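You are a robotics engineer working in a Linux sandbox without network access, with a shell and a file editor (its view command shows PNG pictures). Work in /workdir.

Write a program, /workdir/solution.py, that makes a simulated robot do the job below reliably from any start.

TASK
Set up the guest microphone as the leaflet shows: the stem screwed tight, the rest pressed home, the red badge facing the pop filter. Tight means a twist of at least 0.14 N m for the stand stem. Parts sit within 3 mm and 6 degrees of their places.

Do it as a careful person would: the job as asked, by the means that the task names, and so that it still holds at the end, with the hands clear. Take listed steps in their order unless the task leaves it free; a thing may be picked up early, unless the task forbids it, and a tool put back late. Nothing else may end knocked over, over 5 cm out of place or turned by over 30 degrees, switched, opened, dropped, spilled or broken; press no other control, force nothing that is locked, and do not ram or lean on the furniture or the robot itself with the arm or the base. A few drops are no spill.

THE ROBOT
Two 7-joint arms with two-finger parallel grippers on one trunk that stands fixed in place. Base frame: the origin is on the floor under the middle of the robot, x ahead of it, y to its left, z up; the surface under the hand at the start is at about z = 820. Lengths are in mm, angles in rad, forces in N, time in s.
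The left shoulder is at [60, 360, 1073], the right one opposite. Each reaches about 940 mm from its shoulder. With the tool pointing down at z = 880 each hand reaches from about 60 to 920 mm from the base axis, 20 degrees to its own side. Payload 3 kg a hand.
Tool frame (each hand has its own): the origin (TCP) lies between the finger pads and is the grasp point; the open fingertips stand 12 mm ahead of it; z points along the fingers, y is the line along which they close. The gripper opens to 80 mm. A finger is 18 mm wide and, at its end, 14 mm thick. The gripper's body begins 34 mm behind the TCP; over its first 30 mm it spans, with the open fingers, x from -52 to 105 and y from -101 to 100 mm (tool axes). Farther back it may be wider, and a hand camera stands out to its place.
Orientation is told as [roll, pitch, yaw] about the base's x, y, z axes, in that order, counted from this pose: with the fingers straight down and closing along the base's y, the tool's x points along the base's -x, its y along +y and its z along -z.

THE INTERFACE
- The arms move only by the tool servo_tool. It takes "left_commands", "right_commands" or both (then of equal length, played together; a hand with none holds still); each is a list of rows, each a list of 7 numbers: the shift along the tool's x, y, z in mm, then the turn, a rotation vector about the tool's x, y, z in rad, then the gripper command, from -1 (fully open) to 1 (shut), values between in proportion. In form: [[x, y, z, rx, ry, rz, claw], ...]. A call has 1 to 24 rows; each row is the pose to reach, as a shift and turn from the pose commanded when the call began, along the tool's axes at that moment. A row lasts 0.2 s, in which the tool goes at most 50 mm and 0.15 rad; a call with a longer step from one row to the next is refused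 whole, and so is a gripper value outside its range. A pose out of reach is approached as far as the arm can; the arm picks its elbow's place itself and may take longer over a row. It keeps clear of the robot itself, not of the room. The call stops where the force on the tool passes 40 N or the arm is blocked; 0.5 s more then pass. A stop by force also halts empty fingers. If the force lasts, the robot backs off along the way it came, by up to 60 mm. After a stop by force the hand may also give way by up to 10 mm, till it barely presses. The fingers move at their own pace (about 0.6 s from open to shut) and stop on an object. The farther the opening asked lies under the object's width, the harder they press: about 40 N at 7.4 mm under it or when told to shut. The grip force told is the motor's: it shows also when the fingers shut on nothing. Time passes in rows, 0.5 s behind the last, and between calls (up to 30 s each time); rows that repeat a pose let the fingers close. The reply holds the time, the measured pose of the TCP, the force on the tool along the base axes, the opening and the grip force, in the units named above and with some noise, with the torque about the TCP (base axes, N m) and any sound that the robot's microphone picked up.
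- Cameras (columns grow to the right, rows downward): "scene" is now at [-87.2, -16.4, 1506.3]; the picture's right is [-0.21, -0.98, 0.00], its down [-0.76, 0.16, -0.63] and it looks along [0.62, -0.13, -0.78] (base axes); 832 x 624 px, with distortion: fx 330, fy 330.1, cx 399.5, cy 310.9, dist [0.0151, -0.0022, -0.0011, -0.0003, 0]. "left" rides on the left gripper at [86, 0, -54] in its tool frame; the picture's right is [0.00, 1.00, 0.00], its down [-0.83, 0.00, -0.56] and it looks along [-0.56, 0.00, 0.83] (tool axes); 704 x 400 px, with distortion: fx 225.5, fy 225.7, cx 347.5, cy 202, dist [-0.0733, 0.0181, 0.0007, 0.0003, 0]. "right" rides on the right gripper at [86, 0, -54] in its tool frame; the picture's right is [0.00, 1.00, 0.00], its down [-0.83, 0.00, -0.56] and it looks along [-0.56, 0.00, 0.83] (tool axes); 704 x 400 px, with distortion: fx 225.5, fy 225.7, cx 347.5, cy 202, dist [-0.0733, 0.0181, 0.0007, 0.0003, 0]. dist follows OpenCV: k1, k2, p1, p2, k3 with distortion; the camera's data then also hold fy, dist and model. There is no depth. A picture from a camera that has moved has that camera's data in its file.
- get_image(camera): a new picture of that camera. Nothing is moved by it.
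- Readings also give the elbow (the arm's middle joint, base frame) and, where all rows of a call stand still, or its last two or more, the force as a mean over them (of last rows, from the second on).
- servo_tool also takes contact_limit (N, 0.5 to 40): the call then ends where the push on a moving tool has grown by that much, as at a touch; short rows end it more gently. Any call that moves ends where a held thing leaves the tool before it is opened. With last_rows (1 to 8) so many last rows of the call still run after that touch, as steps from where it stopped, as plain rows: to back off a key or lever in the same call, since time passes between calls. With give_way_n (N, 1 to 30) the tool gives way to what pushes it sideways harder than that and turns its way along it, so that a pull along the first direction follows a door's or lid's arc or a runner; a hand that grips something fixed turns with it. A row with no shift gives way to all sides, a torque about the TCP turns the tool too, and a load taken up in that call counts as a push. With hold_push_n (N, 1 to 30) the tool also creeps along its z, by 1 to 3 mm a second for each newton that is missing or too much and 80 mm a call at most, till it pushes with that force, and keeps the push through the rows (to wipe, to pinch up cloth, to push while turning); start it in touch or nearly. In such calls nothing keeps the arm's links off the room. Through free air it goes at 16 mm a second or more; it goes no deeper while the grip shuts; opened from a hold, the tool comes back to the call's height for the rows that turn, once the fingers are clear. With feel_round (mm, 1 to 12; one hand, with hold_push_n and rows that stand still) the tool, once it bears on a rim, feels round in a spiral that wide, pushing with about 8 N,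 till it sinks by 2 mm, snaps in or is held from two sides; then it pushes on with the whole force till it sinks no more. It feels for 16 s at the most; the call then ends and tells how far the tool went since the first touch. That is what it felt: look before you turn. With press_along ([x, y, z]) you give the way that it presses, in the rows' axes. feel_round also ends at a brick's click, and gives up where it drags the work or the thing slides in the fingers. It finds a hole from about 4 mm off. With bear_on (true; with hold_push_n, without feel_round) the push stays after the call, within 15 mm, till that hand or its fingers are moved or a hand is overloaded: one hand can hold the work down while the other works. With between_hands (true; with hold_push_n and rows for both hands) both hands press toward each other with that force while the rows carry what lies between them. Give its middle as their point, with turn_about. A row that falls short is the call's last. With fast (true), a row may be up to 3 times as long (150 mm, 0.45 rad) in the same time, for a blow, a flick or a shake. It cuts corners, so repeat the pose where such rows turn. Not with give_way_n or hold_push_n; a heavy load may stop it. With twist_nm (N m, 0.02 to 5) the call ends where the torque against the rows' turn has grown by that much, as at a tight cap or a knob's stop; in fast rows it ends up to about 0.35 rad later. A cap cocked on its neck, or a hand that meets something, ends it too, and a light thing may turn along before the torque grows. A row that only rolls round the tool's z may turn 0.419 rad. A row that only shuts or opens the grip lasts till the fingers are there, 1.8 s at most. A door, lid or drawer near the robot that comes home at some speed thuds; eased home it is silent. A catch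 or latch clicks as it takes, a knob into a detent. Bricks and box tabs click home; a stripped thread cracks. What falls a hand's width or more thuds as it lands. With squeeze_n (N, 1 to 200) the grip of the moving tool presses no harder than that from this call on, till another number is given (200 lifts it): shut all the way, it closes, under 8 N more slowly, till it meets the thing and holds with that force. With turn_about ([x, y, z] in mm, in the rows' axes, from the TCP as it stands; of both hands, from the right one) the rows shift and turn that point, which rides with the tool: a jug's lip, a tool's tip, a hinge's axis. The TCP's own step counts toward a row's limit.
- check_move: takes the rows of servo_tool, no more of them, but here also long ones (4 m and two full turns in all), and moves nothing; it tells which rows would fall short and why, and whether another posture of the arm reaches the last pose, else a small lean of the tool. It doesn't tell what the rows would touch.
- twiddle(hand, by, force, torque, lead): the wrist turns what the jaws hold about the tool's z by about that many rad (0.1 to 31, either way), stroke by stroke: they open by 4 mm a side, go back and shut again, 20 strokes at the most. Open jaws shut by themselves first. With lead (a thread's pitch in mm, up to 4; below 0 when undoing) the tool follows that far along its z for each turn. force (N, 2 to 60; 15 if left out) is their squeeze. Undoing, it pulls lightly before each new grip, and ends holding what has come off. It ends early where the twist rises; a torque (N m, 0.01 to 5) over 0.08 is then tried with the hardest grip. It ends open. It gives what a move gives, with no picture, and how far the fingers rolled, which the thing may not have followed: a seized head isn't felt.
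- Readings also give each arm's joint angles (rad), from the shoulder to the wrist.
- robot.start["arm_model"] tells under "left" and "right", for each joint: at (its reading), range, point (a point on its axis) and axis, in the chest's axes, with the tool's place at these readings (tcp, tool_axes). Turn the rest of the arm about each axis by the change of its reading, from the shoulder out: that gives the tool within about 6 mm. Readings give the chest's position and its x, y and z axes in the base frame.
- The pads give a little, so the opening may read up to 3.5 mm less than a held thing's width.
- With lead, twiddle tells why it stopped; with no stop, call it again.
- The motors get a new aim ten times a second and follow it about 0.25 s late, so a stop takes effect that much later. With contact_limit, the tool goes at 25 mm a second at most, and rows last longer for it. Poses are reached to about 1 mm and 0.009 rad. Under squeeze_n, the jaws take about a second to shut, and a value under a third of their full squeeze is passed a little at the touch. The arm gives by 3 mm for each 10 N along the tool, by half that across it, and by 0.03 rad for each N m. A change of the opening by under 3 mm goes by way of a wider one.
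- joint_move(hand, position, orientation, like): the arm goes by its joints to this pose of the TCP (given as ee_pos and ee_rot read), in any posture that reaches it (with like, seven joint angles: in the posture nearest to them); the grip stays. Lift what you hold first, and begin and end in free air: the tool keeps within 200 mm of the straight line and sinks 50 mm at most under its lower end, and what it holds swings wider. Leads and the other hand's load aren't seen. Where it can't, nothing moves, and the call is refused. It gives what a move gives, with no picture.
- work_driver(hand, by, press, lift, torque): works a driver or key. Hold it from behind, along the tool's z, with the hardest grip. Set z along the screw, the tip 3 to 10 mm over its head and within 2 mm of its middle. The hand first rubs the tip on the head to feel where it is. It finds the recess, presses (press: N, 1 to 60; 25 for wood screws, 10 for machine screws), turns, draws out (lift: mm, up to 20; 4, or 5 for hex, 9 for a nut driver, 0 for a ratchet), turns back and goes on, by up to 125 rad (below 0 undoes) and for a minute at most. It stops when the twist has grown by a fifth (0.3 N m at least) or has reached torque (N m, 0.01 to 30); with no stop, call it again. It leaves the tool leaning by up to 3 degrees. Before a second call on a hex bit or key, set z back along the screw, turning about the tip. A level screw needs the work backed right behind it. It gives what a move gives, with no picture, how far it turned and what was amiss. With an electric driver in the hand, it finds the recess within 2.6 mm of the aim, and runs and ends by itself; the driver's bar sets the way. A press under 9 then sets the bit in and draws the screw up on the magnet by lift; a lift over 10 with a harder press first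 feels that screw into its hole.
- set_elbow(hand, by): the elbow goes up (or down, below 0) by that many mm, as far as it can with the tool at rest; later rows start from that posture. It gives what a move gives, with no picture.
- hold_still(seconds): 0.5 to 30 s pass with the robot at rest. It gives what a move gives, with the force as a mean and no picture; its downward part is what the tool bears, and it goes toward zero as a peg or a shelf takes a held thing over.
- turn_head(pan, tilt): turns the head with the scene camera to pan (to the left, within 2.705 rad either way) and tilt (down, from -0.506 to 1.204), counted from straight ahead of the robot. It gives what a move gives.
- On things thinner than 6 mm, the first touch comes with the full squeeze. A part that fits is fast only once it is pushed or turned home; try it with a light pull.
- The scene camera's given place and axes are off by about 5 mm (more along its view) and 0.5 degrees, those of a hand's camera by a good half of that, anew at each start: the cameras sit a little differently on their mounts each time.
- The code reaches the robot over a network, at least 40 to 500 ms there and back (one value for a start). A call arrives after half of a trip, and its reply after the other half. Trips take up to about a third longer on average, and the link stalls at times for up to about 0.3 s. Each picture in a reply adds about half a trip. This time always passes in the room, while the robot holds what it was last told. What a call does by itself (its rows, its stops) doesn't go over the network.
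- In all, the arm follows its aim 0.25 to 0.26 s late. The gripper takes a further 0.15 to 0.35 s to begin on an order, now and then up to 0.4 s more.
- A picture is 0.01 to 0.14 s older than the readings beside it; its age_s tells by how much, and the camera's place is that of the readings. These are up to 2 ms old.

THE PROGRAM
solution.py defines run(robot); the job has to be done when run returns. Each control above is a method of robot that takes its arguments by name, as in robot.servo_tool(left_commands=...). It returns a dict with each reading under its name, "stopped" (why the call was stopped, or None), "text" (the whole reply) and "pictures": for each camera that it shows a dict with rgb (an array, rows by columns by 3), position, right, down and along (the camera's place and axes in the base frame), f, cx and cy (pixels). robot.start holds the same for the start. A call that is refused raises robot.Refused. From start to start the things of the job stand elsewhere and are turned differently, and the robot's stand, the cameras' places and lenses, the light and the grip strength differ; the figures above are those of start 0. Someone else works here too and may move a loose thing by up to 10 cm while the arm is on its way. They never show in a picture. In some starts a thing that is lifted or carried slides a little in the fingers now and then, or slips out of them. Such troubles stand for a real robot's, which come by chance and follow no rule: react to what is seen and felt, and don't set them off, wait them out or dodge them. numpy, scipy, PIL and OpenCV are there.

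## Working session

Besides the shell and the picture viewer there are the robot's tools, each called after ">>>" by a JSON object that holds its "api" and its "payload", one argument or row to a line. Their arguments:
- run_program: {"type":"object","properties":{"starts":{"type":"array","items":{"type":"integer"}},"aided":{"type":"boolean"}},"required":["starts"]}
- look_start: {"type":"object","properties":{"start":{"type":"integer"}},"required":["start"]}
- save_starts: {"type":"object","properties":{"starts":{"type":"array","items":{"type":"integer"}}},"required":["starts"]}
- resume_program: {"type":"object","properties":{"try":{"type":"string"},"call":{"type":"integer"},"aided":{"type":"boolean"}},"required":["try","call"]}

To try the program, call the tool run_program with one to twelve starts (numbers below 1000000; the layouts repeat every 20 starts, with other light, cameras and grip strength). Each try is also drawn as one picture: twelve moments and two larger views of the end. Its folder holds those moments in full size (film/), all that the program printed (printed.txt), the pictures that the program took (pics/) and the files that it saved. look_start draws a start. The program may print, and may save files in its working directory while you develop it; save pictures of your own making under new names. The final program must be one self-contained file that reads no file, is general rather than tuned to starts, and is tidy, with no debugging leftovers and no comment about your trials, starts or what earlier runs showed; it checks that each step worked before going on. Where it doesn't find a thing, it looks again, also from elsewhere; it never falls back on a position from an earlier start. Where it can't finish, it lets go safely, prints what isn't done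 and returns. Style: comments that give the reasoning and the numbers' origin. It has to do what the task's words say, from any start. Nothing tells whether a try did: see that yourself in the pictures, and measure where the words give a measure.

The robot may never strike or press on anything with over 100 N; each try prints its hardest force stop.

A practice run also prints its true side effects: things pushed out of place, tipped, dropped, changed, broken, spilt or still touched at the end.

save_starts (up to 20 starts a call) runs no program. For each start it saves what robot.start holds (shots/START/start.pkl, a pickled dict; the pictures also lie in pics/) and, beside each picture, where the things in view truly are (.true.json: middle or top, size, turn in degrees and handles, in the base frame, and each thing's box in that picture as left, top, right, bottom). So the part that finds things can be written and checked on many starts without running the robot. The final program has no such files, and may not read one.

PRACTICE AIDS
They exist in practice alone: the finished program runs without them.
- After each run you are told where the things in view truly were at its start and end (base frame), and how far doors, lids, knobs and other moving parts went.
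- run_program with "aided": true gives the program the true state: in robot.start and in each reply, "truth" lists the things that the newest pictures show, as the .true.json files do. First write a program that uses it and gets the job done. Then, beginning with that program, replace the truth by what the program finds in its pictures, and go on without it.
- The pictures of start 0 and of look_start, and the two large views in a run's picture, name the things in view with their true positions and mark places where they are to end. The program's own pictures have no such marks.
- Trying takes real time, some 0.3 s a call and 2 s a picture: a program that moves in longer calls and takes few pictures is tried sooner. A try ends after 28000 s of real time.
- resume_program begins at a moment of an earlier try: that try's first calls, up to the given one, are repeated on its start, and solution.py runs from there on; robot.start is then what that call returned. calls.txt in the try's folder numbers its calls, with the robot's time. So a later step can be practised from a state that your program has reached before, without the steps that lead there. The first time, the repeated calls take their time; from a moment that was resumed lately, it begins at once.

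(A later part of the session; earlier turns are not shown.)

```bash
cd /workdir && cat src/c_arm.py src/d_bench.py
```

```text
# -------------------------------------------------------------------------- arms

class Arm:
    """One arm with its gripper and its camera. It keeps the latest readings."""

    ROLL = 2.45     # how far the last joint may be from the middle of its range, with a reserve

    def __init__(self, robot, name):
        self.robot, self.name = robot, name
        self.side = 1 if name == "left" else -1
        self.shoulder = np.array([60.0, 360 * self.side, 1073])
        # High up on its own side: clear of the kit, the other arm and the scene camera's view.
        self.rest = pointing_down([380, 380 * self.side, 1140], 0)
        self.claw = -1.0
        self.part = self.grasp = None       # what it holds, and that part's pose in the tool frame
        self.read(robot.start)
        self.camera = self.pose.inverse() @ camera_pose(robot.start["pictures"][name])

    def read(self, reply):
        turn = Rotation.from_euler("xyz", reply[f"{self.name}_ee_rot"]).as_matrix()
        self.pose = Pose(reply[f"{self.name}_ee_pos"], turn @ TOOL_DOWN)
        self.width = reply[f"{self.name}_grip_width"]
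        self.squeeze = reply[f"{self.name}_gripper_force"]
        self.elbow = np.array(reply[f"{self.name}_elbow"])
        self.joints = reply[f"{self.name}_joint angles"]
        self.wrist = self.joints[6] + math.pi / 4       # counted from the middle of its range
        if self.part:
            self.part.pose = self.pose @ self.grasp
        return reply

    def spare_reach(self, pose):
        """The wrist lies 210 mm behind the TCP and gets about 800 mm from the shoulder."""
        return 803 - np.linalg.norm(pose(-210 * Z) - self.shoulder)

    def easy_yaw(self, point):
        """The yaw at which the last joint is in the middle of its range, with the tool down."""
        return azimuth(point - self.shoulder) - self.side * math.pi / 4

    def turn_to(self, goal):
        """The lean and the roll that lead to a pose, and where they leave the last joint."""
        turn = self.pose.R.T @ goal.R
        roll = math.atan2(turn[1, 0] - turn[0, 1], turn[0, 0] + turn[1, 1])
        lean = rotvec(turn @ rot(-Z * roll))
        sweep = azimuth(goal.p - self.shoulder) - azimuth(self.pose.p - self.shoulder)
        ways = [roll, roll - math.tau, roll + math.tau] if abs(roll) > 0.5 else [roll]
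        roll = min(ways, key=lambda way: abs(self.wrist - self.side * (way + sweep)))
        return lean, roll, self.wrist - self.side * (roll + sweep)

    def path(self, start, goal, step):
        """Poses on a straight line from a point to a goal, turning evenly from the present axes."""
        lean, roll, _ = self.turn_to(goal)
        count = math.ceil(max(1, math.dist(start, goal.p) / step, math.hypot(*lean, roll) / 0.14))
        return [Pose(start + (goal.p - start) * t, self.pose.R @ rot(lean * t) @ rot(Z * roll * t))
                for t in np.arange(1, count + 1) / count]

    def rows(self, poses):
        steps = [self.pose.inverse() @ pose for pose in poses]
        return {f"{self.name}_commands": [[*map(float, [*s.p, *rotvec(s.R)]), self.claw] for s in steps]}

    def servo(self, poses, **options):
        reply = self.read(self.robot.servo_tool(**self.rows(poses), **options))
        # The pads give, so the opening may read 3.5 mm under a held thing's width.
        if self.part and (self.squeeze < 5 or abs(self.width - self.part.width) > 3.6):
            raise Trouble(f"the {self.part.name} is not firmly in the fingers")
        return reply

    def advance(self, goal, step, **options):
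        """Go straight toward a pose; the last reply tells whether something stopped the tool."""
        for _ in range(10):
            poses = self.path(self.pose.p, goal, step)
            reply = self.servo(poses[:20], **options)
            if reply["stopped"] or len(poses) <= 20:
                break
        return reply

    def move(self, goal, step=40, **options):
        reply = self.advance(goal, step, **options)
        if reply["stopped"] or math.dist(self.pose.p, goal.p) > 30:
            raise Trouble(f"the {self.name} hand was stopped on its way")

    def settle(self, goal):
        """Take out the millimetre or so by which a move misses its goal."""
        for _ in range(3):
            miss, turn = goal.p - self.pose.p, rotvec(goal.R @ self.pose.R.T)
            if np.linalg.norm(miss) < 0.6 and np.linalg.norm(turn) < 0.006:
                return
            # Tiny steps tend to overshoot, so they are made a little short.
            self.move(goal if np.linalg.norm(miss) > 2 else goal.shifted(-0.4 * miss), 10, contact_limit=12)
        if math.dist(self.pose.p, goal.p) > 3:
            raise Trouble(f"the {self.name} hand does not reach its goal")

    def raise_elbow(self):
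        """An elbow that has swung aside stays there, and would bring the forearm down on the kit."""
        span = self.pose(-210 * Z) - self.shoulder
        if abs(np.cross(span, self.elbow - self.shoulder)[2]) > 110 * math.hypot(*span[:2]):
            self.read(self.robot.set_elbow(hand=self.name, by=300))

    def untwist(self):
        """Bring the arm at rest back to its plain posture if the upper arm has rolled over."""
        if abs(self.joints[2]) > 1:
            self.read(self.robot.joint_move(hand=self.name, position=self.rest.p.tolist(),
                                            orientation=[0, 0, 0], like=[0, -0.8, 0, 2.6, 0, 1.3, 0]))

    def press(self, force, rows, **options):
        """Push straight down; the tool creeps till it bears with that force."""
        down = [float(c) for c in -self.pose.R[2]]
        return self.servo([self.pose] * rows, hold_push_n=force, press_along=down, **options)

    def open(self, width):
        """Set the jaws' opening; 0 shuts them."""
        self.part = None
        self.claw = float(1 - min(width, 80) / 40)
        self.servo([self.pose])

    def take(self, part):
        """Shut the jaws on a part, which they centre between them."""
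        self.open(0)
        grasp = self.pose.inverse() @ part.pose
        self.part, self.grasp = part, grasp.shifted(-Y * grasp(Z * part.grip)[1])

    def look(self, helped=None):
        return View(self.robot.get_image(camera=self.name)["pictures"][self.name], self, helped)


# --------------------------------------------------------------------- the bench

# How far a part's pose may be off (three shifts, three turns), by what carries the part.
ON_TABLE = np.array([6, 6, 0.1, 0.0003, 0.0003, 0.15])
ANYHOW = np.array([4, 4, 4, 0.1, 0.1, 0.15])
IN_SEAT = np.array([0.02, 0.02, 4, 0.0003, 0.0003, 0.15])
UNMOVED = np.array([0.1, 0.1, 0.02, 0.0003, 0.0003, 0.001])
IN_HAND = np.array([1, 1, 2, 0.015, 0.015, 0.1])

# The gripper's body within the bounds that the task gives: the crosswise housing, the narrower
# camera mount, and the wrist behind them.
HAND = [box((-33, 33), (-102, 102), (-110, -34)), box((-52, 106), (-40, 40), (-110, -34)),
        box((-55, 55), (-55, 55), (-300, -110))]


class Bench:
    """What is known of the work place: where the parts are, and where the hands have room."""

    def __init__(self):
        self.parts = make_parts()
        self.foot = self.parts[0]
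        self.home = []              # the parts that are fitted
        self.low, self.high = [-2000] * 2, [2000] * 2       # the table's x and y, up to the leaflet
        self.before = self.latest = []      # pictures of the whole kit: before this step, and the latest
        self.calibrated = False     # the hand cameras are calibrated once, on the whole kit

    @property
    def known(self):
        return [part for part in self.parts if part.pose]

    def seat(self, part, spin=0.0, height=0.0):
        return self.foot.pose @ part.seat @ Pose(Z * height, rot(Z * spin))

    def offset(self, part):
        """A part's pose counted from its seat."""
        return self.seat(part).inverse() @ part.pose

    def in_seat(self, part):
        """Whether a part has entered its seat, though it need not be home."""
        offset = self.offset(part)
        return math.hypot(*offset.p[:2]) < 4 and offset.p[2] < part.entry - 2 and offset.tilt < 0.1

    def gap(self, part):
        """How far a part is from the nearest other one; below 0 where they overlap."""
        points = part.pose(part.cloud)
        return min(other.distance(other.pose.inverse()(points)).min() for other in self.known if other is not part)

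    def height(self, part):
        return part.pose(part.cloud)[:, 2].min() - TABLE

    def possible(self, part):
        """Whether a part could be at rest as its pose has it. What is on the stand may sink in."""
        if math.hypot(*self.offset(part).p[:2]) < 15 and -3 < self.offset(part).p[2] < part.entry + 8:
            return True
        on_table = (np.clip(part.centre[:2], self.low, self.high) - part.centre[:2])
        return np.abs(on_table).max() < 15 and -3.5 < min(self.gap(part), self.height(part)) < 4

    def slack(self, part):
        """How a part's pose may be off, by whether the table, its seat or something else bears it."""
        if part is self.foot:
            return ON_TABLE
        if self.in_seat(part):
            return IN_SEAT
        rests = abs(self.height(part)) < 3 and min(abs(part.pose.tilt - tilt) for tilt in part.rests) < 0.04
        return ON_TABLE if rests and self.gap(part) > 0 else ANYHOW

    def refit(self, parts, views, reaches=(8, 5, 3, 2, 1), calibrate=False, slack=None):
        """Refine the poses of parts. What is fitted goes along with the foot."""
        refine({part: self.slack(part) if slack is None else slack for part in parts},
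               views, self.known, reaches, calibrate and not self.calibrated)
        for part in self.home:
            part.pose = self.seat(part)

    def rate(self, part, pose, views):
        """How well the pictures bear out a pose, and that pose refined.

        Right poses have 55 to 90 % of their outline on edges, wrong ones mostly under 45 %; they
        also show the part's colours on half of its body or more. A pose is tried as it would
        rest and then, at a handicap, as it might lean on something.
        """
        part.pose, fits = pose, []
        for slack in (self.slack(part), ANYHOW):
            reaches = (3, 2, 1) if slack is ANYHOW and not fits else (12, 8, 5, 3, 2, 1)
            refine({part: slack}, views, self.known, reaches)
            likely = self.possible(part) and presence(part, views) > 0.2
            fit = support(part, views, self.known) * likely - 0.06 * (slack is ANYHOW)
            fits.append((fit, part.pose))
            if fit > 0.66 or 0 <= fit < 0.15:
                break
        return max(fits, key=first)

    def choose(self, part, poses, views, either_way=False):
        """Give a part the best of some poses, or None. either_way also tries that one end for end."""
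        best = 0.47, None
        for pose in poses:
            best = max(best, self.rate(part, pose, views), key=first)
            if best[0] > 0.66:
                break
        if either_way and best[1]:
            flipped = best[1] @ Pose().turned(X * math.pi, part.middle)
            best = max(best, self.rate(part, flipped, views), key=first)
        part.pose = best[1]

    def find_foot(self, views):
        """Find the foot and its socket, and calibrate the hand cameras on it."""
        foot, near = self.foot, self.foot.pose.p[:2]
        space = Space(views, near - 150, near + 150, 32)
        for pose in space.search(foot, 0, [], 3):
            foot.pose = Pose(pose.p, foot.pose.R)
            self.refit([foot], views, (12, 8, 5, 3), calibrate=True)
            fits = []
            for foot.pose in [foot.pose @ Pose(R=rot(Z * spin)) for spin in np.radians(range(0, 360, 3))]:
                fits.append((support(foot, views, self.known), foot.pose))
            foot.pose = max(fits, key=first)[1]
            self.refit([foot], views, (4, 2, 1, 1), calibrate=True)
            if support(foot, views, self.known) > 0.5:
                return
        foot.pose = None
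        raise Trouble("the foot was not found")

    def guesses(self, part, space, changes, count):
        """Poses that a lost part may have: upright, tumbled anyhow, or lying on the table."""
        others = [other for other in self.known if other is not part]
        if not part.rests[0]:
            yield from space.search(part, 0, others, count)
        if changes:
            for part.pose in Space(changes, self.low, self.high, 300).search_fallen(part, others, 2 * count):
                refine({part: ANYHOW}, changes, others, (12, 8, 5, 5, 3, 3))
                yield part.pose
        for tilt in filter(None, part.rests):
            yield from space.search(part, tilt, others, count)

    def find_parts(self, views):
        """Find the loose parts: where they were, or elsewhere."""
        centre = self.foot.pose.p[:2]
        space = Space(views, centre - (200, 350), centre + (180, 430), 144)
        if not self.latest:
            self.low, self.high = space.bare(centre)
        changes = [view.since(before) for view, before in zip(views, self.before)
                   if math.dist(view.tool.p, before.tool.p) < 15]
        loose = [part for part in self.parts[1:] if part not in self.home]
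        for part in loose:
            # The part whose turn it is may have dropped into its seat.
            seated = [self.seat(part, 0, share * part.entry) for share in (0, 0.5, 1) if part is loose[0]]
            self.choose(part, [part.pose] * bool(part.pose) + seated, views)
        # The cameras are calibrated on what is found, which may bring out the rest at a second try.
        for count in (5, 14):
            # Plain, bulky things go first, so that they are not taken for the small shiny stem.
            for part in sorted(loose, key=lambda part: -part.width):
                if not part.pose:
                    self.choose(part, self.guesses(part, space, changes, count), views, bool(changes))
            if not self.calibrated:
                self.refit(self.known, views, (4, 2, 1, 1), calibrate=True)
        self.calibrated |= len(self.known) > 4

    def clearance(self, arm, pose, ignore=None, loaded=True):
        """The least gap between the hand at a pose, with what it holds, and everything else."""
        things = np.vstack([part.pose(part.cloud) for part in self.known if part not in (arm.part, ignore)])
        jaw = (opening(ignore) if ignore else arm.width) / 2
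        boxes = HAND + [box((-12, 12), (side * jaw, side * (jaw + thick)), along)       # pads and shanks
                        for side in (1, -1) for thick, along in ((16, (-12, 13)), (32, (-34, -12)))]
        local, gaps = pose.inverse()(things), []
        for corners in boxes:
            outside = np.abs(local - corners.mean(0)) - np.ptp(corners, axis=0) / 2
            gaps.append((np.linalg.norm(outside.clip(0), axis=1) + outside.max(1).clip(None, 0)).min())
        points = pose(np.vstack(HAND))
        if arm.part and loaded:
            load = (pose @ arm.grasp)(arm.part.cloud)
            # It may slide down by about 12 mm on the way.
            gaps.append(cKDTree(things).query(np.vstack([load, load - 12 * Z]))[0].min())
            points = np.vstack([points, load])
        # The leaflet leans back by 28 degrees, and from z = 1280 up a shelf overhangs it.
        x, _, z = points.T
        wall = np.where(z > 1280, self.high[0] + 15, self.high[0] - 12 + (z - TABLE) / 2)
        # The crockery at the table's left end is up to 210 mm tall; being partly glass, it is not
        # mapped but fenced off.
        fence = np.maximum(325 - (points - self.foot.pose.p) @ (0.6, 0.8, 0), z - TABLE - 210)
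        return min(*gaps, (wall - x).min(), fence.min(), z.min() - TABLE)

    def room(self, part, point):
        """How far, seen from above, a point is from all other parts."""
        return min(np.linalg.norm(other.pose(other.cloud)[:, :2] - point[:2], axis=1).min()
                   for other in self.known if other is not part)

    def make_room(self, arm, pose):
        """The nearest pose, higher up or closer to the arm, that has room and is within reach."""
        for _ in range(40):
            if arm.spare_reach(pose) < 15:
                inward = (arm.shoulder - pose.p) * (1, 1, 0)
                pose = pose.shifted(10 * inward / np.linalg.norm(inward))
            elif self.clearance(arm, pose) < 20:
                pose = pose.shifted((-3, 0, 10))
        return pose

    def merit(self, arm, pose, ignore=None):
        """The hand's clearance at a pose, up to 20 mm, less whatever the arm lacks to get there."""
        shortfall = (min(0, arm.spare_reach(pose.shifted(Z * 60)))
                     + min(0, 270 + pose.p[1] * arm.side)       # farther over, it meets the parked arm
                     + 100 * min(0, arm.ROLL - abs(arm.turn_to(pose)[2])))
        return min(self.clearance(arm, pose, ignore, loaded=False), 20) + 3 * shortfall

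    def ease(self, arm, pose, ignore=None):
        return self.merit(arm, pose, ignore) + 8 * (pose @ arm.camera).R[0, 2]

    def route(self, arm, goal):
        """Up, across and down: the lowest way that keeps 15 mm from everything, or else the widest."""
        # A hand that starts or ends in a tight spot is only asked not to get into a tighter one.
        best = min(2, self.clearance(arm, arm.pose), max(-8, self.clearance(arm, goal))) - 2, None
        for up, down in sorted(itertools.product(range(0, 300, 20), repeat=2), key=lambda rise: (
                max(arm.pose.p[2] + rise[0], goal.p[2] + rise[1]) + 0.2 * sum(rise))):
            start, end, least = arm.pose.shifted(Z * up), goal.shifted(Z * down), 15
            for pose in [start, end] + arm.path(start.p, end, 20):
                least = min(least, self.clearance(arm, pose), max(14 + arm.spare_reach(pose) / 5, 1)
                            if arm.spare_reach(pose) < 0 else 15)
                if least <= best[0]:
                    break
            else:
                best = least, [start] * (up > 0) + [end] + [goal] * (down > 0)
                if least == 15:
                    break
        if not best[1]:
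            raise Trouble(f"no free way for the {arm.name} hand")
        return best[1]


def opening(part):
    """The jaws' opening for going round a part."""
    return part.width + 22
```

```bash
cd /workdir && cat src/e_job.py
```

```text
# ----------------------------------------------------------------------- the job

class Job:
    def __init__(self, robot):
        self.robot, self.bench = robot, Bench()
        self.left, self.right = self.arms = Arm(robot, "left"), Arm(robot, "right")
        self.foot, self.stem, self.mount, self.mic, self.hood, self.filter = self.bench.parts
        self.failed = []        # arms and tool poses with which a part was not reached
        self.origin = None      # the tool's pose when it took hold of the part now in hand

    # Getting about and looking.

    def other(self, arm):
        return self.right if arm is self.left else self.left

    def travel(self, arm, goal):
        """Go to a pose round everything known, with the other hand out of the way."""
        if goal is not arm.rest:
            self.park(self.other(arm))
        # A level tool is swung up and down beside the stand, on the arm's own side. Doing nothing
        # else meanwhile keeps the wrist and the shoulder from flipping over.
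        stops = [goal]
        if is_level(goal) != is_level(arm.pose):
            level = goal if is_level(goal) else arm.pose
            level = Pose((self.foot.pose.p[0] - 70, (self.foot.pose.p[1] + 190) * arm.side, 1000), level.R)
            swing = [self.bench.make_room(arm, pose) for pose in (hanging(level), level)]
            stops = swing[::1 if is_level(goal) else -1] + stops
        for stop in stops:
            for pose in self.bench.route(arm, stop) if self.foot.pose else [stop]:
                arm.move(pose)
                arm.raise_elbow()

    def park(self, arm):
        if math.dist(arm.pose.p, arm.rest.p) > 10:
            self.travel(arm, arm.rest)
            arm.untwist()

    def look_from(self, arm, pose):
        self.travel(arm, self.bench.make_room(arm, pose))
        return arm.look()

    def look_round(self, arm, part, bearing):
        """A picture of a part on or near the stand from outside and above, 50 degrees down."""
        point = (self.foot if part is self.filter else part).pose.p * (1, 1, 0)
        point += 50 * np.array([math.cos(bearing), math.sin(bearing), 0])
        return self.look_from(arm, pointing_down(point + Z * (part.pose(part.cloud)[:, 2].max() + 35),
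                                                 bearing - math.pi))

    def survey(self, attempt):
        """Find the kit afresh, from three places with each hand. Further attempts use other places."""
        bench = self.bench
        for arm in self.arms:
            self.park(arm)
            arm.open(80)
        if not self.foot.pose:
            if attempt:
                self.robot.turn_head(pan=0.25 * math.sin(2 * attempt), tilt=0.8)
            views = [View(self.robot.get_image(camera="scene")["pictures"]["scene"])]
            views += [arm.look() for arm in self.arms if attempt % 2]
            pose = Space(views, (250, -500), (950, 500), 32).search(self.foot, 0, [], 1)[0]
            self.foot.pose = Pose(pose.p, rot(Z * math.pi))
        # Once the stand grows, the cameras keep farther from it.
        spots = [(-50, 200, 1090, -1.0)] + ([(-115, 30, 1070, 0.25), (-10, 120, 1000, -1.4)] if bench.home else
                                            [(-60, 0, 1070, 0.25), (-10, 10, 990, -1.4)])
        centre = self.foot.pose.p * (1, 1, 0) + Y * 40 * math.sin(2 * attempt)
        places = [(arm, pointing_down(centre + (x, y * arm.side, z), yaw * arm.side + 0.4 * math.sin(attempt)))
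                  for arm in self.arms for x, y, z, yaw in spots]
        if bench.before and attempt % 2 == 0:       # the same places as before show what has changed
            places = [(view.arm, view.tool) for view in bench.before]
        views = [self.look_from(*place) for place in places]
        bench.find_foot(views)
        bench.find_parts(views)
        for part in bench.parts:
            if not part.pose:
                raise Trouble(f"the {part.name} was not found")
        bench.before, bench.latest = bench.before or views, views

    def check_foot(self, views):
        """Make sure that the foot has stayed put, unless the hand or its load hides it."""
        self.bench.refit([self.foot], views, (2, 1), slack=UNMOVED)
        if 0 < support(self.foot, views, self.bench.known) < 0.22:
            raise Trouble("the foot is not where it was")

    def track(self, part, views):
        """Update a part from close pictures; the last must show that it is still there."""
        if self.bench.in_seat(part):
            return self.check_foot(views)
        # One close picture tells little of depth, which only the table otherwise fixes.
        self.bench.refit([part], views + self.bench.latest * (self.bench.slack(part) is ANYHOW))
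        # Outline and colour match add up to over 1 where the part is, and to under 0.6 where it
        # was. A part that is just being moved still has the colour, but not the outline.
        outline = support(part, views[-1:], self.bench.known)
        if 0 < outline < 0.33 or outline + presence(part, views[-1:]) < 0.75:
            raise Trouble(f"the {part.name} is not where it was")

    def find_badge(self, views):
        """Spin the microphone's frame so that its x axis points at the badge, if that shows."""
        angle = badge_angle(self.mic, views)
        if angle is not None:
            self.mic.pose = self.mic.pose @ Pose(R=rot(Z * angle))
        return angle is not None

    # Taking a part.

    def proper_grasps(self, part):
        """Tool poses, in the part's frame, from which a part can be fitted."""
        if part is self.filter:
            # Across the handle, camera toward the disc; 8 mm short, so that the tips clear the table.
            return [Pose(R=rot(Z * spin)) @ Pose((-8, 0, part.grip), ACROSS)
                    for spin in np.radians(range(0, 360, 10)) if part.misspin(spin) < 0.4]
        return [pointing_down(Z * part.grip, yaw) for yaw in np.radians(range(0, 360, 6)) if part.pose.tilt < 0.6]

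    def makeshift_grasps(self, part):
        """Grasps across a part's axis from all round, for one that has fallen or stands badly."""
        tips = box((-10, 10), np.array([-1, 1]) * (opening(part) / 2 + 14), [12])
        for height, spin, lean, roll in itertools.product(
                {part.grip, min(part.grip, 50)}, range(0, 360, 10), range(-90, 91, 10), (0, 180)):
            grasp = Pose(Z * height, Rotation.from_euler("ZYZ", (spin, lean + 90, roll + 180), True).as_matrix())
            tool = part.pose @ grasp
            if not is_level(tool):
                # The tool may stay a little short, so that tips clear the table and the palm the part.
                x, _, z = grasp.inverse()(part.cloud).T
                short = max(0, (tool(tips)[:, 2].min() - TABLE - 3) / tool.R[2, 2], -31 - z[x > -55].min())
                if short < 9:
                    yield grasp @ Pose(-Z * short)

    def standoff(self, part, grasp):
        """A grasp drawn back till the fingertips are 25 mm short of the part."""
        return grasp @ Pose(Z * (grasp.inverse()(part.cloud)[:, 2].min() - 38))

    def choose_grasp(self, part):
        """The arm and the grasp that serve best, and whether the part can be fitted from it."""
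        bench = self.bench
        for proper, grasps in ((True, self.proper_grasps), (False, self.makeshift_grasps)):
            # The foot stands to the right of the middle. That suits the right arm from above, and the
            # left arm with the tool level (an arm's wrist locks when it points ahead on its own side).
            usual, options = self.right if proper and part.lathed else self.left, []
            for arm, grasp in itertools.product(self.arms, grasps(part)):
                tool = part.pose @ grasp
                score = min(bench.merit(arm, part.pose @ pose, part) for pose in (grasp, self.standoff(part, grasp)))
                # The hand's model is some 6 mm oversize.
                if score < -6 or any(alike(tool, pose) for hand, pose in self.failed if hand is arm):
                    continue
                score += 10 * (arm is usual) + 8 * (tool @ arm.camera).R[0, 2]      # a camera that looks ahead
                if not proper:
                    score += 15 * math.cos(pitch(grasp.inverse()) - 0.5) - 20 * abs(tool.R[2, 1])
                elif part is self.filter:
                    score -= 30 * abs(grasp.R[1, 2])
                elif part is self.mic:
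                    score += 2 * bench.ease(arm, bench.seat(part) @ grasp, part)
                options.append((score, arm, grasp, proper))
            if options:
                return max(options, key=first)[1:]
        raise Trouble(f"the hands have no room at the {part.name}")

    def seek_badge(self, arm):
        """Look from up to three sides, 120 degrees apart; each picture takes in 140 degrees."""
        for turn in (0, -2.1, 2.1):
            view = self.look_round(arm, self.mic, arm.easy_yaw(self.mic.pose.p) + math.pi + turn)
            self.track(self.mic, [view])
            if self.find_badge([view]):
                return True
        # The side next to the leaflet cannot be seen well, so that is where it will be.
        self.mic.pose = Pose(self.mic.pose.p)
        return False

    def pick(self, part):
        """Take hold of a part. Returns the arm, and whether the part can be fitted from that hold."""
        arm, grasp, proper = self.choose_grasp(part)
        blind = False
        if part is self.mic and proper:
            blind = not self.seek_badge(arm)
            arm, grasp, proper = self.choose_grasp(part)
        self.failed.append((arm, part.pose @ grasp))        # till the fingers are round the part
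        arm.open(opening(part))
        # Stop short of the part and look; look again before shutting.
        self.travel(arm, part.pose @ self.standoff(part, grasp))
        views = [arm.look()]
        self.track(part, views)
        arm.settle(part.pose @ self.standoff(part, grasp))
        touched = arm.advance(part.pose @ grasp, 5, contact_limit=5)["stopped"]
        if math.dist(arm.pose.p, (part.pose @ grasp).p) > 7:
            raise Trouble(f"the fingers do not get round the {part.name}")
        views.append(arm.look())
        self.track(part, views)
        arm.settle(arm.pose @ Pose(-Z) if touched else part.pose @ grasp)
        if blind and not self.find_badge(views):
            proper = False      # it is first stood where it can be seen from all sides
        self.failed.pop()
        self.origin = arm.pose
        arm.take(part)
        return arm, proper

    def put_down(self, arm):
        """Set the held part on a free spot: upright if the hold allows it, or else as it lay."""
        part, bench, slant = arm.part, self.bench, pitch(arm.grasp)
        if part.lathed and slant < 1.6 and slant > (-1.5 if part.pose.tilt > 2.5 else -0.2):
            # At the table's edge, where a level hand has room behind the part.
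            tools = [pointing_down((0, 0, 0), math.pi + 0.3 * arm.side) @ Pose(R=rot(Y * (math.pi / 2 - max(slant, 0))))]
            depths = [60]
        else:
            tools, depths = [Pose(R=rot(Z * turn) @ arm.pose.R) for turn in np.arange(0, 6, 0.5)], (100, 150)
        options = []
        for tool, x, y in itertools.product(tools, depths, range(-220, 261, 20)):
            # Down till the part touches; if the hand would touch first, the part drops the last bit.
            load = tool @ arm.grasp
            height = TABLE - min(load(part.cloud)[:, 2].min() + 3, tool(np.vstack(HAND))[:, 2].min() - 4)
            centre = np.array([bench.low[0] + x, self.foot.pose.p[1] + y, 0])
            spot = tool.shifted(centre - load(part.middle) * (1, 1, 0) + Z * height)
            # A hand that points ahead on its own side would fold the arm against the trunk.
            if spot.p[1] * arm.side < 90 or spot.R[0, 2] < 0.3:
                # Lying across the table, a round part cannot roll off it.
                options.append((bench.merit(arm, spot.shifted(Z * 16)) + min(bench.room(part, centre), 80) / 2
                                + 15 * abs(load.R[0, 2]) - abs(y) / 50, spot))
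        spot = max(options, key=first)[1]
        arm.move(arm.pose.shifted(Z * 25))
        self.travel(arm, spot.shifted(Z * 25))
        arm.advance(spot, 3, contact_limit=3)
        if math.dist(arm.pose.p, spot.p) > 15:
            raise Trouble(f"the {part.name} does not come down on the table")
        self.withdraw(arm, part)

    # Fitting it.

    def measure_held(self, arm):
        """See how the part lies in the fingers now. Returns the pictures if they show that."""
        part, bench = arm.part, self.bench
        views = [arm.look()] + ([self.other(arm).look(arm)] if is_level(arm.pose) else [])
        # A part slides downward: now, or (the filter) toward the fingertips while it lay flat.
        fits = []
        for down, out in itertools.product(range(-4, 28, 4), (0, 4) if is_level(arm.pose) else [0]):
            part.pose = (arm.pose @ arm.grasp.shifted(Z * out)).shifted(-Z * down)
            refine({part: IN_HAND}, views, bench.known, (3, 2, 1, 1))
            fits.append((support(part, views, bench.known) - 0.004 * (abs(down) + out), part.pose))
        fit, part.pose = max(fits, key=first)
        if fit < 0.4:
            part.pose = arm.pose @ arm.grasp
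            return None
        if part is self.mic:
            self.find_badge(views)
        arm.grasp = arm.pose.inverse() @ part.pose
        # The pads are about 20 mm long, so a part that has slid by over 16 mm is barely held.
        if arm.grasp(Z * part.grip)[2] > 16:
            raise Trouble(f"the {part.name} has slid in the fingers")
        return views

    def line_up(self, arm, spin):
        """Bring the held part to 6 mm over its seat's mouth, by sight."""
        for _ in range(3):
            views = self.measure_held(arm)
            if not views:
                raise Trouble(f"the {arm.part.name} has shifted in the fingers")
            self.check_foot(views)
            goal = self.bench.seat(arm.part, spin, arm.part.entry + 6)
            miss = goal.inverse() @ arm.part.pose
            arm.settle(goal @ arm.grasp.inverse())
            if math.hypot(*miss.p[:2]) < 1 and abs(miss.p[2]) < 3:
                return

    def carry(self, arm):
        """Lift the held part and bring it over its seat. Returns its spin there."""
        part, bench = arm.part, self.bench
        seated = math.hypot(*bench.offset(part).p[:2]) < 10
        arm.move(arm.pose.shifted(Z * (25 + seated * max(0, part.entry - bench.offset(part).p[2]))))
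        self.measure_held(arm)
        spin = max(np.radians(range(0, 360, 5)), key=lambda spin: (
            bench.ease(arm, bench.seat(part, spin) @ arm.grasp.inverse()) - 200 * part.misspin(spin)))
        goal = bench.seat(part, spin, part.entry + 30) @ arm.grasp.inverse()
        if part is self.stem:
            goal = pointing_down(goal.p, self.sector(arm, 2.0)[0])
            spin = azimuth((bench.seat(part).inverse() @ goal @ arm.grasp).R[:, 0])
        self.travel(arm, goal)
        if is_level(goal):
            # The holding hand's camera cannot judge depth, so the other one watches from the side.
            helper, foot = self.other(arm), self.foot.pose.p
            view = pointing_down(foot + (-25, 130 * helper.side, 230),
                                 arm.side * (math.pi / 2 + 0.15)) @ Pose(R=rot(-Y * 0.6))
            for pose in bench.route(helper, view):
                helper.move(pose)
        return spin

    def lower(self, arm):
        """Go down till the held part touches. Returns how far over its seat it is."""
        height = self.bench.offset(arm.part).p[2]
        arm.advance(arm.pose.shifted(-Z * (height + 3)), 3, contact_limit=4)
        return self.bench.offset(arm.part).p[2]

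    def press_home(self, arm):
        """Push the held part home. Returns whether it went in."""
        part, bench = arm.part, self.bench
        self.lower(arm)
        arm.press(10, 12)
        if bench.offset(part).p[2] > part.entry / 2:
            self.measure_held(arm)      # it may be home after all, having slid
        if bench.offset(part).p[2] > part.entry / 2:
            arm.press(10, 3, feel_round=4)
        return bench.offset(part).p[2] < part.entry / 2

    def sector(self, arm, longest):
        """The first yaw and the length of a clockwise stroke round the stud that has room."""
        point = self.bench.seat(self.stem)(Z * self.stem.grip)
        yaws = arm.easy_yaw(point) + np.linspace(arm.ROLL, -arm.ROLL, 50)       # 0.1 rad apart
        room = np.array([min(self.bench.clearance(arm, pointing_down(point, yaw), loaded=False,
                                                  ignore=self.stem), 15) for yaw in yaws])
        # 4 mm of room are worth 1 rad of stroke, and the wrist is best kept near its middle.
        first, last = max(((a, b) for a in range(50) for b in range(a + 11, 50) if b - a <= 10 * longest),
                          key=lambda ends: room[ends[0]:ends[1] + 1].min() + 0.4 * (ends[1] - ends[0])
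                          - 0.01 * abs(sum(ends) - 49))
        return yaws[first], yaws[first] - yaws[last]

    def start_thread(self, arm, feel):
        """Turn the stem on by part of a turn, under a light push."""
        # On the stud's rim it stands 11 mm over its seat, on the thread 7 mm. Turning mostly
        # brings it off the rim; feeling round is the second choice, since it may drag the foot.
        if self.lower(arm) > 9.5 and feel:
            arm.press(8, 3, feel_round=4)
        axis, length = self.stem.pose.p, self.sector(arm, 2.0)[1]
        arm.servo([arm.pose.turned(-Z * angle, axis) for angle in np.arange(0.14, length, 0.14)],
                  hold_push_n=6, press_along=[float(c) for c in -arm.pose.R[2]])

    def screw(self, arm):
        """Screw the stem down to 0.22 N m: half as much again as is asked.

        Told to turn by 3 rad, the wrist makes strokes of 1.05 rad from where it stands. The thread
        has a pitch of 1.5 mm and takes four turns.
        """
        stem, bench = self.stem, self.bench
        arm.open(stem.width + 14)
        for turned in range(0, 60, 3):
            place = Pose(Z * (stem.grip + max(0, 5 - 1.5 * turned / math.tau)))
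            yaw = self.sector(arm, 1.3)[0] - 0.1
            arm.move(pointing_down((bench.seat(stem) @ place).p, yaw))
            if turned % 6 == 0:
                bench.refit([self.foot], [arm.look()])
            arm.settle(pointing_down((bench.seat(stem) @ place).p, yaw))
            reply = arm.read(self.robot.twiddle(hand=arm.name, by=3.0, force=20, torque=0.22, lead=1.5))
            if "rose to the torque asked" in reply["text"]:
                stem.pose = bench.seat(stem)
                return
            if "nothing" in reply["text"]:
                break
        raise Trouble("the stem does not screw on")

    def withdraw(self, arm, part):
        """Open and draw back along the fingers till they are clear of a part."""
        arm.open(opening(part))
        depth = -arm.pose.inverse()(part.pose(part.cloud))[:, 2].min()
        arm.move(arm.pose @ Pose(-Z * (depth + 35)))

    def inspect(self, part):
        """Whether two pictures show the part well inside the task's 3 mm and 6 degrees."""
        bench, front = self.bench, azimuth(self.foot.pose.R[:, 0])
        views = [self.look_round(self.right, part, front + aside) for aside in (0.6, -0.6)]
        bench.refit([self.foot], views)
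        bench.choose(part, [bench.seat(part, azimuth(bench.offset(part).R[:, 0])), part.pose], views)
        if not part.pose:
            raise Trouble(f"the {part.name} is not on its seat")
        if part is self.mic and not self.find_badge(views):
            part.pose = bench.seat(part, math.pi)
        offset = bench.offset(part)
        return (np.linalg.norm(offset.p) < 2.5 and offset.tilt < 0.06
                and part.misspin(azimuth(offset.R[:, 0])) < 0.07)

    def insert(self, arm):
        """Carry the held part to its seat and put it in."""
        part, spin = arm.part, self.carry(arm)
        for again in range(3):
            self.line_up(arm, spin)
            if part is self.stem:
                self.start_thread(arm, again)
            elif self.press_home(arm):
                return
            # A part that has taken hold resists a light pull: the limit counts from the push of
            # about 6 N, and the foot weighs 10 N. Otherwise the pull lifts it for another try.
            if arm.advance(arm.pose.shifted(Z * 16), 1, contact_limit=9)["stopped"]:
                return
            arm.move(self.bench.seat(part, spin, part.entry + 10) @ arm.grasp.inverse())
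        raise Trouble(f"the {part.name} does not go in")

    def fit(self, part):
        """One attempt at a step of the leaflet. Returns whether the part is home."""
        bench = self.bench
        arm, proper = self.pick(part)
        if not proper:
            self.put_down(arm)
            return False
        # A part that has dropped into its seat the right way round need only be pushed or turned home.
        if not bench.in_seat(part) or part.misspin(azimuth(bench.offset(part).R[:, 0])) > 0.05:
            self.insert(arm)
        elif part is not self.stem:
            arm.press(10, 16)
        if part is self.stem:
            self.screw(arm)
        self.withdraw(arm, part)
        return self.inspect(part)

    def let_go(self):
        """Put back what is still held, open, and draw back from whatever has dropped."""
        for arm in self.arms:
            part, way = arm.part, []
            if part and arm.squeeze > 5 and arm.width > 4:
                # It may hang lower than it did, so it is set down by touch.
                with contextlib.suppress(Trouble):
                    way = self.bench.route(arm, self.origin.shifted(Z * 40))
            arm.part = None
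            if way and not any(arm.advance(pose, 25, contact_limit=10)["stopped"] for pose in way):
                arm.advance(self.origin, 4, contact_limit=4)
            if part or self.bench.clearance(arm, arm.pose) < 15:
                arm.open(max(arm.width + 14, opening(part or self.stem)))
                arm.advance(arm.pose @ Pose(-Z * 70), 20)
            if part:
                # Till it is found again, the hands keep clear of it where it would stand highest.
                part.pose = self.bench.seat(part, 0, part.entry)

    def work(self):
        for part in self.bench.parts[1:]:
            self.bench.before, looks = [], 0
            for _ in range(12):
                try:
                    looks += 1
                    self.survey(looks - 1)
                    looks = 0
                    if self.fit(part):
                        self.bench.home.append(part)
                        break
                except Trouble as trouble:
                    print(f"Trying again: {trouble}.")
                    self.let_go()
            else:
                return


def run(robot):
    job = Job(robot)
    try:
        job.work()
        for arm in job.arms:
            job.park(arm)
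    except (Trouble, robot.Refused) as trouble:
        print(f"Stopped: {trouble}.")
    missing = [part.name for part in job.bench.parts[1:] if part not in job.bench.home]
    print("Not fitted: " + ", ".join(missing) + "." if missing else "The microphone is set up.")
```

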